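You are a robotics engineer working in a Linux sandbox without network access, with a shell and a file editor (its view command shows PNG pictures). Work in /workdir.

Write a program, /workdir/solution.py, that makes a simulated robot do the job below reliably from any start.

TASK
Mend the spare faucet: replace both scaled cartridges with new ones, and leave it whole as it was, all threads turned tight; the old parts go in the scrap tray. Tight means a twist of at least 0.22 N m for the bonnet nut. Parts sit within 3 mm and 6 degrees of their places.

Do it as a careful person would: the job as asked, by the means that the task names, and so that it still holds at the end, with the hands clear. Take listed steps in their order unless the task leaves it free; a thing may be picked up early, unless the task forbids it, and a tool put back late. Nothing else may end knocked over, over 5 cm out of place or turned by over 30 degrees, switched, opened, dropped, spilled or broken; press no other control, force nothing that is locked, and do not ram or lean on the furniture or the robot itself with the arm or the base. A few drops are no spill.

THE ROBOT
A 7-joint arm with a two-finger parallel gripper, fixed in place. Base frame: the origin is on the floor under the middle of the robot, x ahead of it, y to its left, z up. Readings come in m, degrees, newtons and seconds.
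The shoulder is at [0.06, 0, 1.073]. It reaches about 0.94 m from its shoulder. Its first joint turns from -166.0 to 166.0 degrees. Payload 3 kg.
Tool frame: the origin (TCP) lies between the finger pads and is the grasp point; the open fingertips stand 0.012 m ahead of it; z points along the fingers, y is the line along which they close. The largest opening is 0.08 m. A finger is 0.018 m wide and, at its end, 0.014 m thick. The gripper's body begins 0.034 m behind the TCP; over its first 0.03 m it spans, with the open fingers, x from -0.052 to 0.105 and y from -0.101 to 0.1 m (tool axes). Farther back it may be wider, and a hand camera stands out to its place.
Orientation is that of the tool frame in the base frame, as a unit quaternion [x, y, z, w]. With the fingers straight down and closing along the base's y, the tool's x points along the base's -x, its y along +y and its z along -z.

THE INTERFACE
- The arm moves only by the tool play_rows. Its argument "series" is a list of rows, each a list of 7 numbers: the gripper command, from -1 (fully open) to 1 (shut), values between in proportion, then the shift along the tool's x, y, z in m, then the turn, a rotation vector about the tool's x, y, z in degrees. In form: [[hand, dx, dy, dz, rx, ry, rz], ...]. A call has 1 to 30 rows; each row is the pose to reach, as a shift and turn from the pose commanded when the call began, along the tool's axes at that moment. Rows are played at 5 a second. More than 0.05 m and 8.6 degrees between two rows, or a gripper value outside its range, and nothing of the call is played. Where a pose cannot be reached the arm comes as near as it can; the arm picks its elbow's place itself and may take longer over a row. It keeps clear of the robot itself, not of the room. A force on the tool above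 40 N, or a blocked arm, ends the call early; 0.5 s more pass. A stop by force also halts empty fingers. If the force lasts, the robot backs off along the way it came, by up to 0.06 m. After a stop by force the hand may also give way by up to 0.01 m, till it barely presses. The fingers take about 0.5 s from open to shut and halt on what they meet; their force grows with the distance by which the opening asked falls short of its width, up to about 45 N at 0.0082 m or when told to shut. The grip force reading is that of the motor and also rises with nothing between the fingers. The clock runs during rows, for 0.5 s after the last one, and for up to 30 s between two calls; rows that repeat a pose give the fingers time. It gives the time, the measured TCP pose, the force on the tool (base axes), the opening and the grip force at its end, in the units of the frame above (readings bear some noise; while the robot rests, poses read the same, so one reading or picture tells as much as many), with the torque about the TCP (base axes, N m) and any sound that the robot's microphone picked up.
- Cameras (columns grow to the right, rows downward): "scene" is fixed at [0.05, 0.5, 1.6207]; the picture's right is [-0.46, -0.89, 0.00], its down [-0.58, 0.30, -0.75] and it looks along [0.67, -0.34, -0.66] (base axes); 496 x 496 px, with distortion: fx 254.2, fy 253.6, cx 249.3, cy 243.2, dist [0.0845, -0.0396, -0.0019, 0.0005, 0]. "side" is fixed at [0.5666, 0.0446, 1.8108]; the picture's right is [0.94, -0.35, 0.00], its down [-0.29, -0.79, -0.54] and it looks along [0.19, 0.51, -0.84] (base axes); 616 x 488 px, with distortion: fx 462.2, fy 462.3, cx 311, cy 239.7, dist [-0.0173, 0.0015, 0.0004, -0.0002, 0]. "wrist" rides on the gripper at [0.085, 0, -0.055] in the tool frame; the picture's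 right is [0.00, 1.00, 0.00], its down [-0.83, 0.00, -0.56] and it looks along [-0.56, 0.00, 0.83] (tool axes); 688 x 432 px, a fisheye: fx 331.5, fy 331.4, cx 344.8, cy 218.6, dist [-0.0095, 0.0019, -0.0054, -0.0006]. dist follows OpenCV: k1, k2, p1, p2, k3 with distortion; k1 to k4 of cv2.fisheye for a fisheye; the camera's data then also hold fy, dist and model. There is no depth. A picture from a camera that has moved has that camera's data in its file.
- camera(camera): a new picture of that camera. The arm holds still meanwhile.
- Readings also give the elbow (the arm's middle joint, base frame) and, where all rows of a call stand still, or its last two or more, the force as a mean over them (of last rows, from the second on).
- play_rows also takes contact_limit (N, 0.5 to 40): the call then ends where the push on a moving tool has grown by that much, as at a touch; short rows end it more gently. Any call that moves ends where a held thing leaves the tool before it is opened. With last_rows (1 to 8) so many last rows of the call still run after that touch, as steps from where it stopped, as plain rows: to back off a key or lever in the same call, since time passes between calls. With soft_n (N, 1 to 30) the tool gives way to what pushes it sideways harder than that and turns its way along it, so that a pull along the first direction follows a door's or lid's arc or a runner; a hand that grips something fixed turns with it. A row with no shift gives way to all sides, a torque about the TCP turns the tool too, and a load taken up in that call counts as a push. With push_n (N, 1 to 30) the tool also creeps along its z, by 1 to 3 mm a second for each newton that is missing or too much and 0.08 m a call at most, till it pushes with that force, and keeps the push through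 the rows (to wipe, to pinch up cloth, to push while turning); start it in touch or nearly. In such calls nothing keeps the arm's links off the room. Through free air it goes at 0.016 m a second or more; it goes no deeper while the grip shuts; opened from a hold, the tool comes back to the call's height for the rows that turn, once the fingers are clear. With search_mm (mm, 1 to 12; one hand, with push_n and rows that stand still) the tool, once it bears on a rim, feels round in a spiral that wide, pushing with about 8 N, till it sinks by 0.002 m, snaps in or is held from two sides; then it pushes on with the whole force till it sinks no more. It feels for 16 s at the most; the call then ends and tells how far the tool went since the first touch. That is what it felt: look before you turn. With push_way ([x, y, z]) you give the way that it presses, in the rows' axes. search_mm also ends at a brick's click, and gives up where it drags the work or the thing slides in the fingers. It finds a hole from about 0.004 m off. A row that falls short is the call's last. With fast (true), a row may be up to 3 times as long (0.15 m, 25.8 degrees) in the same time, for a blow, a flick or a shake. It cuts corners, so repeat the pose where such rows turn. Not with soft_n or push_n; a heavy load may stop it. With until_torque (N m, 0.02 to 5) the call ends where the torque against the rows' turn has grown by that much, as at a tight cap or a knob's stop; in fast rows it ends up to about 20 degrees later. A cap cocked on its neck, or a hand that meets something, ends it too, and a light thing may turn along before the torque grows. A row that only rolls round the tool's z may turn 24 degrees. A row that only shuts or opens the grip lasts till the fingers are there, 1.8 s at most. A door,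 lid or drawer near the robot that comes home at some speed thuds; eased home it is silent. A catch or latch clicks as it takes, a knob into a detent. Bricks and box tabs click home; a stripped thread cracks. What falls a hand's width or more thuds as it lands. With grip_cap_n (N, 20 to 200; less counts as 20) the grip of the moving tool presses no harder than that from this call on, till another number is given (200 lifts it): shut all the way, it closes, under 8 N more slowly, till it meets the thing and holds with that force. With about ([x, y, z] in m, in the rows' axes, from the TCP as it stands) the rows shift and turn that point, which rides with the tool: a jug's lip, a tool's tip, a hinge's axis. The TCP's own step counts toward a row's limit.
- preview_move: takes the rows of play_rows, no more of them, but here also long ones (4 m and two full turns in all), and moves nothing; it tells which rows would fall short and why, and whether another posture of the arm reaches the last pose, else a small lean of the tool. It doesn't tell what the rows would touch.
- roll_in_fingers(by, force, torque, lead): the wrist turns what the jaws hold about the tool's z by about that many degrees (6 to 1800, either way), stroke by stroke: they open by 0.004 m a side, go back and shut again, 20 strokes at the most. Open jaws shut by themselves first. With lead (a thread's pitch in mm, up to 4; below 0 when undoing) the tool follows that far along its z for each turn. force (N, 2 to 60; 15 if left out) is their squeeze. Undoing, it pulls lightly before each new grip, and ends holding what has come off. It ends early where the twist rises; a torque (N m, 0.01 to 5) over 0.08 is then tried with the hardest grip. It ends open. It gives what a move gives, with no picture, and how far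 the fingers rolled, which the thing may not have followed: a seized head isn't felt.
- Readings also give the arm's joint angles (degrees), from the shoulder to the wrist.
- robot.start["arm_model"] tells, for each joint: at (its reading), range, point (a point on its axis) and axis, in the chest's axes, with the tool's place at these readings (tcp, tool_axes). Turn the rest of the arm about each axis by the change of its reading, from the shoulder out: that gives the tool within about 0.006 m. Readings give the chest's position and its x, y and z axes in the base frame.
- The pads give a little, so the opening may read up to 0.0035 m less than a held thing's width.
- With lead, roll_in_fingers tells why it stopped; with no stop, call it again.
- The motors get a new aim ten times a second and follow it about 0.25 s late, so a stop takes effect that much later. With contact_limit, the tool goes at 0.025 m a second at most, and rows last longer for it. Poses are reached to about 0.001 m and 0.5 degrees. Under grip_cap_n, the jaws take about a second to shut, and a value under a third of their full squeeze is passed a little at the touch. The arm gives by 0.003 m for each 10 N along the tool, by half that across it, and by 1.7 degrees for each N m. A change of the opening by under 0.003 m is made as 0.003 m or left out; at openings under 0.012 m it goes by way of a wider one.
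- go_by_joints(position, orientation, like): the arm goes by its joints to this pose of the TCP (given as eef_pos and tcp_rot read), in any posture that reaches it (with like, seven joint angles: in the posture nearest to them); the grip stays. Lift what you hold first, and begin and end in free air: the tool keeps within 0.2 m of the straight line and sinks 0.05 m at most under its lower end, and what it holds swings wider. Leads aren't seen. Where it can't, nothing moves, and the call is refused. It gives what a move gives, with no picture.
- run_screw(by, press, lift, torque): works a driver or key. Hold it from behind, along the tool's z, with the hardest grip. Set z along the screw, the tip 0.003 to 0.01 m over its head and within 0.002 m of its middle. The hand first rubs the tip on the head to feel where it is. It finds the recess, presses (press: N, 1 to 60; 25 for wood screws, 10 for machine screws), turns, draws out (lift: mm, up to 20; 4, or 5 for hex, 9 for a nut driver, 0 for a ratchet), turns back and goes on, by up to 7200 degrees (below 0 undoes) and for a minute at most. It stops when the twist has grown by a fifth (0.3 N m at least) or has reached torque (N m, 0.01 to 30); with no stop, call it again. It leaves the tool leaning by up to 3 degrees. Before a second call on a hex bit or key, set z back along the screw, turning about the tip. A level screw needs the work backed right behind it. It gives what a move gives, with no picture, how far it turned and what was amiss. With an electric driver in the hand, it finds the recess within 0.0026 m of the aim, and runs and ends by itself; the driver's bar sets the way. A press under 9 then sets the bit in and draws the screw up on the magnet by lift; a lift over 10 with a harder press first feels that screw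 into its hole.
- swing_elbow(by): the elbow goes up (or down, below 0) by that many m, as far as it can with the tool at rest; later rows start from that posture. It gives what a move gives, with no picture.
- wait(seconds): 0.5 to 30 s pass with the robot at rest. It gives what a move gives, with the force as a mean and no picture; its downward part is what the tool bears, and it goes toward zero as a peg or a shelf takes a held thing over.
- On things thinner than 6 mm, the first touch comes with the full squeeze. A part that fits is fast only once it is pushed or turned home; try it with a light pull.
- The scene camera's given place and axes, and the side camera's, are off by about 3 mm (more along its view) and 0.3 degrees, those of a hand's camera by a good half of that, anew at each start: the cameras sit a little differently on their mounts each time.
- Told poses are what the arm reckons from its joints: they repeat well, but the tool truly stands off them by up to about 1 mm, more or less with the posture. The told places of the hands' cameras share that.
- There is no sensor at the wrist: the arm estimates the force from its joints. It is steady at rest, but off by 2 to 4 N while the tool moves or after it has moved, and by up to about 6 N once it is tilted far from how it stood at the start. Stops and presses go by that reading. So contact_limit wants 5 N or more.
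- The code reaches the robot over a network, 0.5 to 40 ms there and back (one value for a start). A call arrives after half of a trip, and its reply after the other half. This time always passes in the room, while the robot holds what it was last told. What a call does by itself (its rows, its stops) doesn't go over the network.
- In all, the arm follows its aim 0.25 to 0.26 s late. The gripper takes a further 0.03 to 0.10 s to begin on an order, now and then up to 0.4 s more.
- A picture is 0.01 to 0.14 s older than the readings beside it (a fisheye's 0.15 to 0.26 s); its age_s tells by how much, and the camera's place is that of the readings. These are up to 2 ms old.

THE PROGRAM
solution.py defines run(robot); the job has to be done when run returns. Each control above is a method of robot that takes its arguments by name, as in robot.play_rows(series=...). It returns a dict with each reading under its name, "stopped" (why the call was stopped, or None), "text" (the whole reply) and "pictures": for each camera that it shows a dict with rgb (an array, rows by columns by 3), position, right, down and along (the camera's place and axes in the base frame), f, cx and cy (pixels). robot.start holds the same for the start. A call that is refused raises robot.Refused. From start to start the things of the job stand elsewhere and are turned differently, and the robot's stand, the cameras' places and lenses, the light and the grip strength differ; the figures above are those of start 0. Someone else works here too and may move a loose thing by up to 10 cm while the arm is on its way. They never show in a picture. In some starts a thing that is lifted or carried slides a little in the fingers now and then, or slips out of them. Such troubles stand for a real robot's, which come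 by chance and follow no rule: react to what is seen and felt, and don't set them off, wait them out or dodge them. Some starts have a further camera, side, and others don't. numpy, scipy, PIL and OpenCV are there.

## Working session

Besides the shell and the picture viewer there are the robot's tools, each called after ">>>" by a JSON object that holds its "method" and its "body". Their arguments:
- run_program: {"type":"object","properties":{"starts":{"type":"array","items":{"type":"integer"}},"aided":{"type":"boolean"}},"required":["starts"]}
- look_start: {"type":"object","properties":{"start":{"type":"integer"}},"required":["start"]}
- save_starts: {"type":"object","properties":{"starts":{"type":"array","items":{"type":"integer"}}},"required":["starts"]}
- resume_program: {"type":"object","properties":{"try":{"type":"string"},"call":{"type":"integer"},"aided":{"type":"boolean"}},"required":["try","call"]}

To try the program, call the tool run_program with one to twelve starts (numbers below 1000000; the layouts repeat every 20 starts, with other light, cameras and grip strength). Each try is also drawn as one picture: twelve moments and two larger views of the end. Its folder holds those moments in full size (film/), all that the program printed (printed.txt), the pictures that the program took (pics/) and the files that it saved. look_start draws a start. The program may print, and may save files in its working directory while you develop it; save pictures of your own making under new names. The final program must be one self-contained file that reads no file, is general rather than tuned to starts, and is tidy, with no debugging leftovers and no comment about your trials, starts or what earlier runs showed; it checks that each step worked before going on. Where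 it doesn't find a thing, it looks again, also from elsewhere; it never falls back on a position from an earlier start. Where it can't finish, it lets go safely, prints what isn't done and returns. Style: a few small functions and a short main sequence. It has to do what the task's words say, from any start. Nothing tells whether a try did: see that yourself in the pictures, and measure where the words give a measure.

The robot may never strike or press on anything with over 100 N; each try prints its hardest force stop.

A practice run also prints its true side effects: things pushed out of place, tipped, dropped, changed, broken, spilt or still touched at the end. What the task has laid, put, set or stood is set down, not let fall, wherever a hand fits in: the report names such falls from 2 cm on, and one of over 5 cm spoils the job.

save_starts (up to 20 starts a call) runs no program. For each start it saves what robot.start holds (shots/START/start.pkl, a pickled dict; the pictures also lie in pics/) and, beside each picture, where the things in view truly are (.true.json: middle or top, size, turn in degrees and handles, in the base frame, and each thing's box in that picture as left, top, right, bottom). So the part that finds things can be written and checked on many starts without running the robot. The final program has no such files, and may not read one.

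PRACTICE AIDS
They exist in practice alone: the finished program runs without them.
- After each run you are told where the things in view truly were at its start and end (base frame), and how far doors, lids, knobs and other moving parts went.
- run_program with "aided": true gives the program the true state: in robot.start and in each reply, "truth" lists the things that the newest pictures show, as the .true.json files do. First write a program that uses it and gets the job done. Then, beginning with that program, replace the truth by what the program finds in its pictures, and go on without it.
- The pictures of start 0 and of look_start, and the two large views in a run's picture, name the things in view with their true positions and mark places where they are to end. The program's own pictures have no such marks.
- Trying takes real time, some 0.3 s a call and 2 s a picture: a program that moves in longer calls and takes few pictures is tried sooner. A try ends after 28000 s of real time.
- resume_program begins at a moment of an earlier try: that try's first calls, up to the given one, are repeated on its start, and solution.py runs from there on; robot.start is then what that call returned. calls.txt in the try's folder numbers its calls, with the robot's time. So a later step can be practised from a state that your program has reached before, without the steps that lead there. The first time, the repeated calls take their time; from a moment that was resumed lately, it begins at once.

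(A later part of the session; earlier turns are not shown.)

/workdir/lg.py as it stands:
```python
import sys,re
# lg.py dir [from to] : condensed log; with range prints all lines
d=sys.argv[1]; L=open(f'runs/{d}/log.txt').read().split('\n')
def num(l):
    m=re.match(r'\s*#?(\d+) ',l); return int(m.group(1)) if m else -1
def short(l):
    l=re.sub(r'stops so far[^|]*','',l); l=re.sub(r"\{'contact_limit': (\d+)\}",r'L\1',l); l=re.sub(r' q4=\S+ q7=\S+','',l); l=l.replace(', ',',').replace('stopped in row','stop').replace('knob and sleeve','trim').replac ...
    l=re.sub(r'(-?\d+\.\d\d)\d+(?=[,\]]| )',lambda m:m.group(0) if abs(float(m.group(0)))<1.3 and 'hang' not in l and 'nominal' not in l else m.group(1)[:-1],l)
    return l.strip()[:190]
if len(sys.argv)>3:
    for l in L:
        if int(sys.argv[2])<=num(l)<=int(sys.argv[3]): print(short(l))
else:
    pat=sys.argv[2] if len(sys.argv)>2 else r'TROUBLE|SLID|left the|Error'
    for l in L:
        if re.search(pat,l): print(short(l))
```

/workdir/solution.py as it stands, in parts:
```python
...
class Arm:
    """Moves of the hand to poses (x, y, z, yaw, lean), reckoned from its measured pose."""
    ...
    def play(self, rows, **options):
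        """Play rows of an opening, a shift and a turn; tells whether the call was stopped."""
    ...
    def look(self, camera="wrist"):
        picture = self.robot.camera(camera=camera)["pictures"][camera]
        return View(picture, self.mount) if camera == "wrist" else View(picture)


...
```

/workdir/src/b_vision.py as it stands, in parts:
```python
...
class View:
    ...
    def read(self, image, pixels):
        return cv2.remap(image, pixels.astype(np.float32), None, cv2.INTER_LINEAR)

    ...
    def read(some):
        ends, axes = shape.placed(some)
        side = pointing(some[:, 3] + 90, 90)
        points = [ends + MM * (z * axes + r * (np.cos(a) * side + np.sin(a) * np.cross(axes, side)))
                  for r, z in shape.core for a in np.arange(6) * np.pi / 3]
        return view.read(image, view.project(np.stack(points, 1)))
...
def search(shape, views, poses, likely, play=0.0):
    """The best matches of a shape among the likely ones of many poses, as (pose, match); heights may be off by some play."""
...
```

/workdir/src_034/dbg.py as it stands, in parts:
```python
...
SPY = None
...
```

View /workdir/v/a.png

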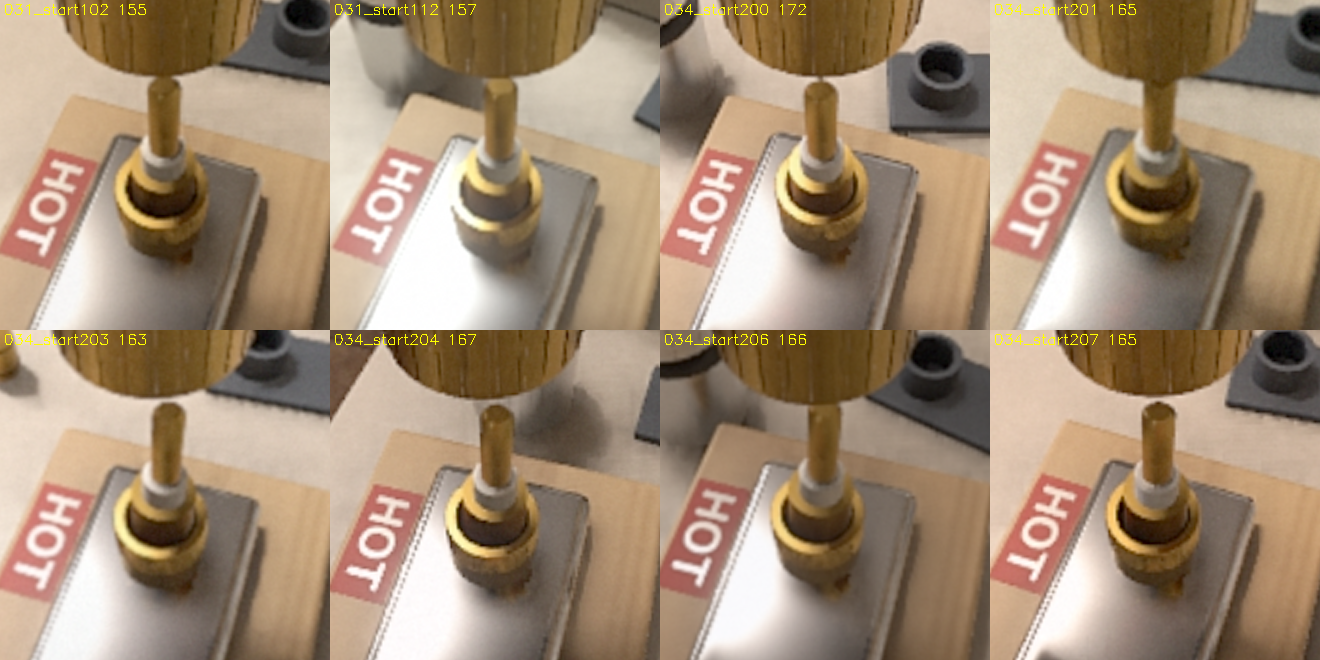

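```bash
cd /workdir; for r in 031_start102 034_start200 034_start201 034_start203 034_start204 034_start206 034_start207 034_start208 034_start210 034_start212; do python3 - $r <<'EOF'
import sys,re
L=open(f'runs/{sys.argv[1]}/log.txt').read().split('\n'); tag=''; o=[]
for l in L:
    m=re.match(r'\d+ \[[\d.]+\] (.*?) n=',l)
    if m:
        if m.group(1)!=tag and m.group(1).startswith('offer'): o.append('| '+m.group(1)[6:9])
        tag=m.group(1); F=re.search(r'F=\[(.*?)\]',l).group(1)
    if ' gap ' in l and tag.startswith('offer'): o.append('%.1f(%s)'%(eval(l.split('gap')[1])[2],F.split(',')[2].strip()))
print(sys.argv[1][4:],*o)
EOF
done; python3 lg.py 034_start204 166 194 | grep -v -E 'hang|SLID' | cut -c1-150 | head -40
```

```text
start102 | new 18.3(2.0) | bon 5.6(0.3) | hot -0.1(1.1) | new 13.0(-6.4) | bon 9.5(0.7) 9.3(0.1) 8.4(-1.1) | col -0.1(-0.9)
start200 | new 14.2(-2.1) | bon 9.5(1.8) 9.1(-0.4) 5.5(0.9) | hot 0.2(2.3)
start201 | new 13.1(-0.8) | bon 12.6(1.5) 8.2(0.9) | hot 10.3(1.3) 1.1(2.5) | new 13.4(2.9) | bon 8.9(0.5) 9.0(3.7) 9.0(2.1) 5.5(2.7) | col 0.1(1.4)
start203 | new 15.4(-2.8) | bon 5.7(-0.2) | hot 0.2(0.7) | new 17.5(1.5)
start204 | new 16.8(1.0) | bon 9.4(2.5) 9.1(0.7) 9.2(1.1) 4.9(2.3) | hot -0.2(0.7) | new 10.9(-0.4) | bon 5.6(2.1) | col -0.0(2.8)
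start206 | new 16.2(1.6) | bon 10.0(2.9) 5.4(1.6) | hot -0.0(3.2) | new 16.6(0.7) | bon 5.3(3.1) | col 0.1(2.1)
start207 | new 17.7(2.3) | bon 5.3(1.4) | hot -0.2(1.2) | new 18.1(0.8)
start208 | new 8.9(0.1) | bon 9.9(2.3) 5.7(1.4) | hot -0.1(2.8) | new 9.3(-1.1)
start210 | new 16.7(0.6) | bon 6.1(0.8) | hot 0.1(1.3) | new 13.3(0.1) | bon 8.9(-0.3) 7.2(1.8) | col -0.3(2.1)
start212 | new 12.1(1.9) | bon 10.0(4.8) 9.7(5.8) 9.3(3.8) 5.5(4.5) | hot 0.1(3.8)
166 [333.2] offer bonnet nut n=22  p=[0.4709,0.5303,1.0282] yaw=112.6 lean=0.2 F=[0.0,1.5,-0.3] Mz=-0.04 w=0.0355 gf=30.2
#167 [333] nominal [0.3,0.0,25.8] ERR [-0.9,0.9,-0.1] t1
#167 [333] see new [0.4734,0.5309,0.9061] moved [0.9375,0.25,0.0] match 0.3448 ERR [0.4,-0.1,0.3] t1
168 [334.8] offer bonnet nut n=2 L12 p=[0.473,0.5318,1.0158] yaw=112.2 lean=0.2 F=[-0.8,0.2,-0.5] Mz=0.03 w=0.0355 gf=29.6
169 [335.7] offer bonnet nut n=2 L12 p=[0.473,0.5318,1.016] yaw=112.2 lean=0.2 F=[-0.8,0.3,-0.6] Mz=0.03 w=0.0355 gf=30.5
170 [339.5] offer bonnet nut n=7 L6 p=[0.4734,0.5307,0.9533] yaw=111.8 lean=-0.1 F=[0.3,0.4,2.5] Mz=0.12 w=0.0355 gf=30.3 stop 6: TOUCH
171 [340.6] offer bonnet nut n=5 L6 p=[0.4733,0.5308,0.9533] yaw=112.2 lean=0.0 F=[0.5,-1.2,2.5] Mz=0.1 w=0.0353 gf=29.7 stop 2: TOUCH
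#171 [341] gap [0.078,-0.5004,9.3]
172 [341.5] offer bonnet nut n=2  p=[0.4733,0.5306,0.968] yaw=112.2 lean=0.0 F=[0.0,0.7,-0.1] Mz=0.04 w=0.0353 gf=30.1
#172 [342] hazard 0.1491
173 [343.8] offer bonnet nut n=4  p=[0.4731,0.5314,1.0286] yaw=112.2 lean=0.0 F=[0.9,0.5,0.2] Mz=-0.1 w=0.0353 gf=29.8
#174 [344] nominal [0.3,0.0,25.8] ERR [0.2,1.1,-0.7] t1
#174 [344] see new [0.4736,0.5309,0.9061] moved [0.1875,-0.0625,0.0] match 0.374 ERR [0.6,-0.1,0.3] t1
175 [345.7] offer bonnet nut n=2 L12 p=[0.474,0.5312,1.0161] yaw=112.2 lean=0.0 F=[1.2,0.9,1.0] Mz=0.02 w=0.0353 gf=29.7
176 [346.6] offer bonnet nut n=2 L12 p=[0.473,0.5315,1.0173] yaw=112.2 lean=0.0 F=[0.3,0.9,0.5] Mz=-0.08 w=0.0353 gf=30.1
177 [350.5] offer bonnet nut n=7 L6 p=[0.4736,0.5313,0.9533] yaw=112.2 lean=0.0 F=[-0.2,0.2,1.4] Mz=0.08 w=0.0353 gf=29.9 stop 6: TOUCH
178 [351.5] offer bonnet nut n=5 L6 p=[0.4733,0.5312,0.953] yaw=112.2 lean=0.1 F=[-1.6,0.7,0.7] Mz=0.14 w=0.0353 gf=30.4 stop 2: TOUCH
#178 [352] gap [-0.1095,-0.0379,9.0]
179 [352.4] offer bonnet nut n=2  p=[0.4735,0.5315,0.9686] yaw=112.2 lean=0.0 F=[1.0,1.4,0.2] Mz=-0.06 w=0.0353 gf=30.6
#179 [352] hazard 0.1294
180 [354.5] offer bonnet nut n=3  p=[0.4733,0.5312,1.028] yaw=112.2 lean=0.0 F=[-0.4,1.4,0.5] Mz=-0.12 w=0.0353 gf=29.9
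#181 [354] nominal [0.3,0.0,25.8] ERR [-0.6,0.9,-0.3] t2
#181 [354] see new [0.4735,0.5309,0.9061] moved [-0.0625,0.0625,0.0] match 0.3387 ERR [0.5,-0.1,0.3] t1
182 [356.0] offer bonnet nut n=2 L12 p=[0.4739,0.5294,1.0158] yaw=112.2 lean=0.0 F=[0.6,0.2,1.1] Mz=0.11 w=0.0353 gf=29.6
183 [356.9] offer bonnet nut n=2 L12 p=[0.4743,0.5302,1.0157] yaw=112.2 lean=0.0 F=[0.6,0.2,0.9] Mz=0.19 w=0.0353 gf=29.8
184 [360.8] offer bonnet nut n=7 L6 p=[0.4737,0.5301,0.953] yaw=112.2 lean=0.1 F=[0.1,-0.2,1.7] Mz=0.07 w=0.0353 gf=29.5 stop 6: TOUCH
185 [361.8] offer bonnet nut n=5 L6 p=[0.4736,0.5301,0.9531] yaw=112.2 lean=0.1 F=[0.2,0.8,1.1] Mz=0.1 w=0.0353 gf=29.8 stop 2: TOUCH
#185 [362] gap [-0.3125,0.1889,9.1]
186 [362.7] offer bonnet nut n=2  p=[0.4739,0.5301,0.9682] yaw=112.2 lean=0.1 F=[-0.9,-0.5,0.4] Mz=-0.09 w=0.0353 gf=29.7
#186 [363] hazard 0.1482
187 [365.0] offer bonnet nut n=4  p=[0.4731,0.5314,1.0287] yaw=112.2 lean=0.1 F=[0.6,0.1,1.1] Mz=0.1 w=0.0353 gf=29.4
#188 [365] nominal [0.3,0.0,25.8] ERR [-0.7,1.0,-0.6] t2
#188 [365] see new [0.4731,0.531,0.9061] moved [-0.375,0.0625,0.0] match 0.3789 ERR [0.1,-0.0,0.3] t1
189 [366.6] offer bonnet nut n=2 L12 p=[0.4724,0.5329,1.0162] yaw=112.2 lean=0.1 F=[-0.3,1.5,0.5] Mz=0.09 w=0.0353 gf=30.1
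190 [370.6] offer bonnet nut n=7 L6 p=[0.4716,0.5321,0.9489] yaw=112.2 lean=0.1 F=[0.4,1.3,2.6] Mz=0.1 w=0.0355 gf=30.1 stop 6: TOUCH
191 [371.5] offer bonnet nut n=5 L6 p=[0.4716,0.5321,0.9488] yaw=112.2 lean=0.1 F=[-0.5,0.4,2.3] Mz=0.07 w=0.0355 gf=30.0 stop 2: TOUCH
#191 [372] gap [-0.8066,-0.6523,4.8]
192 [373.1] screw n=5 {'until_torque': 0.45} p=[0.4736,0.5314,0.9482] yaw=37.1 lean=-0.0 F=[3.9,-0.8,0.5] Mz=-0.07 w=0.0355 gf=29.7
193 [376.1] screw n=8  p=[0.4719,0.5325,0.9484] yaw=112.3 lean=0.2 F=[1.0,0.9,1.7] Mz=0.02 w=0.0346 gf=29.4
194 [377.6] screw n=5 {'until_torque': 0.45} p=[0.4742,0.5315,0.9479] yaw=36.8 lean=-0.1 F=[4.8,2.9,0.5] Mz=0.05 w=0.0346 gf=30.3
```

```bash
cd /workdir; cat > src/x_exp.py <<'EOF'


def run(robot):
    arm = Arm(robot); arm.opening = 0
    z = arm.at[2]; p = arm.at.copy()
    arm.play([[0, 0, 0, 0, 0, 0, 0]] * 2, push_n=7, search_mm=3)
    print((arm.at - p) * 1000, arm.reply['wrist_force'], arm.reply['time'], arm.reply['stopped'], [l for l in arm.reply['text'].split('\n') if 'felt' in l or 'search' in l or 'sank' in l])
    arm.look()
    print([(t['name'], t['centre'], t.get('tilt')) for t in SPY.truth if 'nut' in t['name'] or 'faucet' in t['name']])
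EOF
cat src/[a-c]_*.py src/x_exp.py src/dbg.py > solution.py; python3 -m py_compile solution.py
```

```text
(no output)
```

>>> {"method": "resume_program", "body": {"try": "034_start204", "call": 171, "aided": true}}

```text
start 204: the program ran to its end; ended at 346 s after 2 calls; force stops 0; side effects: fc nut hot is still touched; picture: runs/035_start204/film.png
truly, at the start (base frame, m): spare faucet middle [0.448, 0.453, 0.919], turned -86.0 degrees; brass cartridge middle [0.597, 0.581, 0.894], turned 54.0 degrees; trim sleeve middle [0.472, 0.53, 0.928], turned -86.0 degrees; brass cartridge middle [0.591, 0.5, 0.894], turned -52.0 degrees; trim sleeve middle [0.484, 0.381, 0.928], turned -86.0 degrees; hot knob middle [0.472, 0.53, 0.968], turned -86.0 degrees; cold knob middle [0.484, 0.381, 0.968], turned -86.0 degrees; scrap tray top [0.528, 0.232, 0.864], turned -85.0 degrees; scrap tray middle [0.528, 0.232, 0.872], turned -85.0 degrees
truly, at the end (base frame, m): spare faucet middle [0.449, 0.453, 0.919], turned -86.0 degrees; brass cartridge middle [0.597, 0.581, 0.894], turned 54.0 degrees; trim sleeve middle [0.45, 0.632, 0.882], turned -85.0 degrees; brass cartridge middle [0.473, 0.531, 0.94], turned -53.0 degrees; trim sleeve middle [0.484, 0.381, 0.928], turned -86.0 degrees; bonnet nut middle [0.473, 0.53, 0.937], turned -32.0 degrees; hot knob middle [0.45, 0.631, 0.921], turned -85.0 degrees; cold knob middle [0.484, 0.381, 0.968], turned -86.0 degrees; scaled cartridge middle [0.517, 0.228, 0.898], turned -42.0 degrees; scrap tray top [0.528, 0.232, 0.864], turned -85.0 degrees; cartridge holder middle [0.555, 0.645, 0.871], turned -90.0 degrees; vitamin tablet middle [0.676, 0.574, 0.867], turned -90.0 degrees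; vitamin tablet middle [0.676, 0.602, 0.867], turned -90.0 degrees; vitamin tablet middle [0.676, 0.63, 0.867], turned -90.0 degrees; tablet dish middle [0.69, 0.6, 0.868], turned -90.0 degrees; calcium tablet middle [0.704, 0.574, 0.867], turned -90.0 degrees
truly, parts that move: saturday morning lid turns from 0 (shut) to 110 (open) degrees: -0 at the start, -0 to -0 on the way, -0 at the end; top right bench drawer slides from 0 (shut) to 359 (open) mm: 0 at the start, 0 to 0 on the way, 0 at the end; friday morning lid turns from 0 (shut) to 110 (open) degrees: -0 at the start, -0 to -0 on the way, -0 at the end; thursday morning lid turns from 0 (shut) to 110 (open) degrees: -0 at the start, -0 to -0 on the way, -0 at the end; mirror dimmer turns from 0 (shut) to 120 (open) degrees: 0 at the start, 0 to 0 on the way, 0 at the end
[-1.1  0.9 -3.8] [-0.6, 1.1, 0.1] 345.5 stopped in row 2: it sank and bears again, or is held from two sides; the commanded pose is now the measured one ['stopped in row 2: it sank and bears again, or is held from two sides; the commanded pose is now the measured one']
[('spare faucet', [0.449, 0.453, 0.919], 0), ('bonnet nut', [0.473, 0.53, 0.937], 0)]
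cpu 0
```

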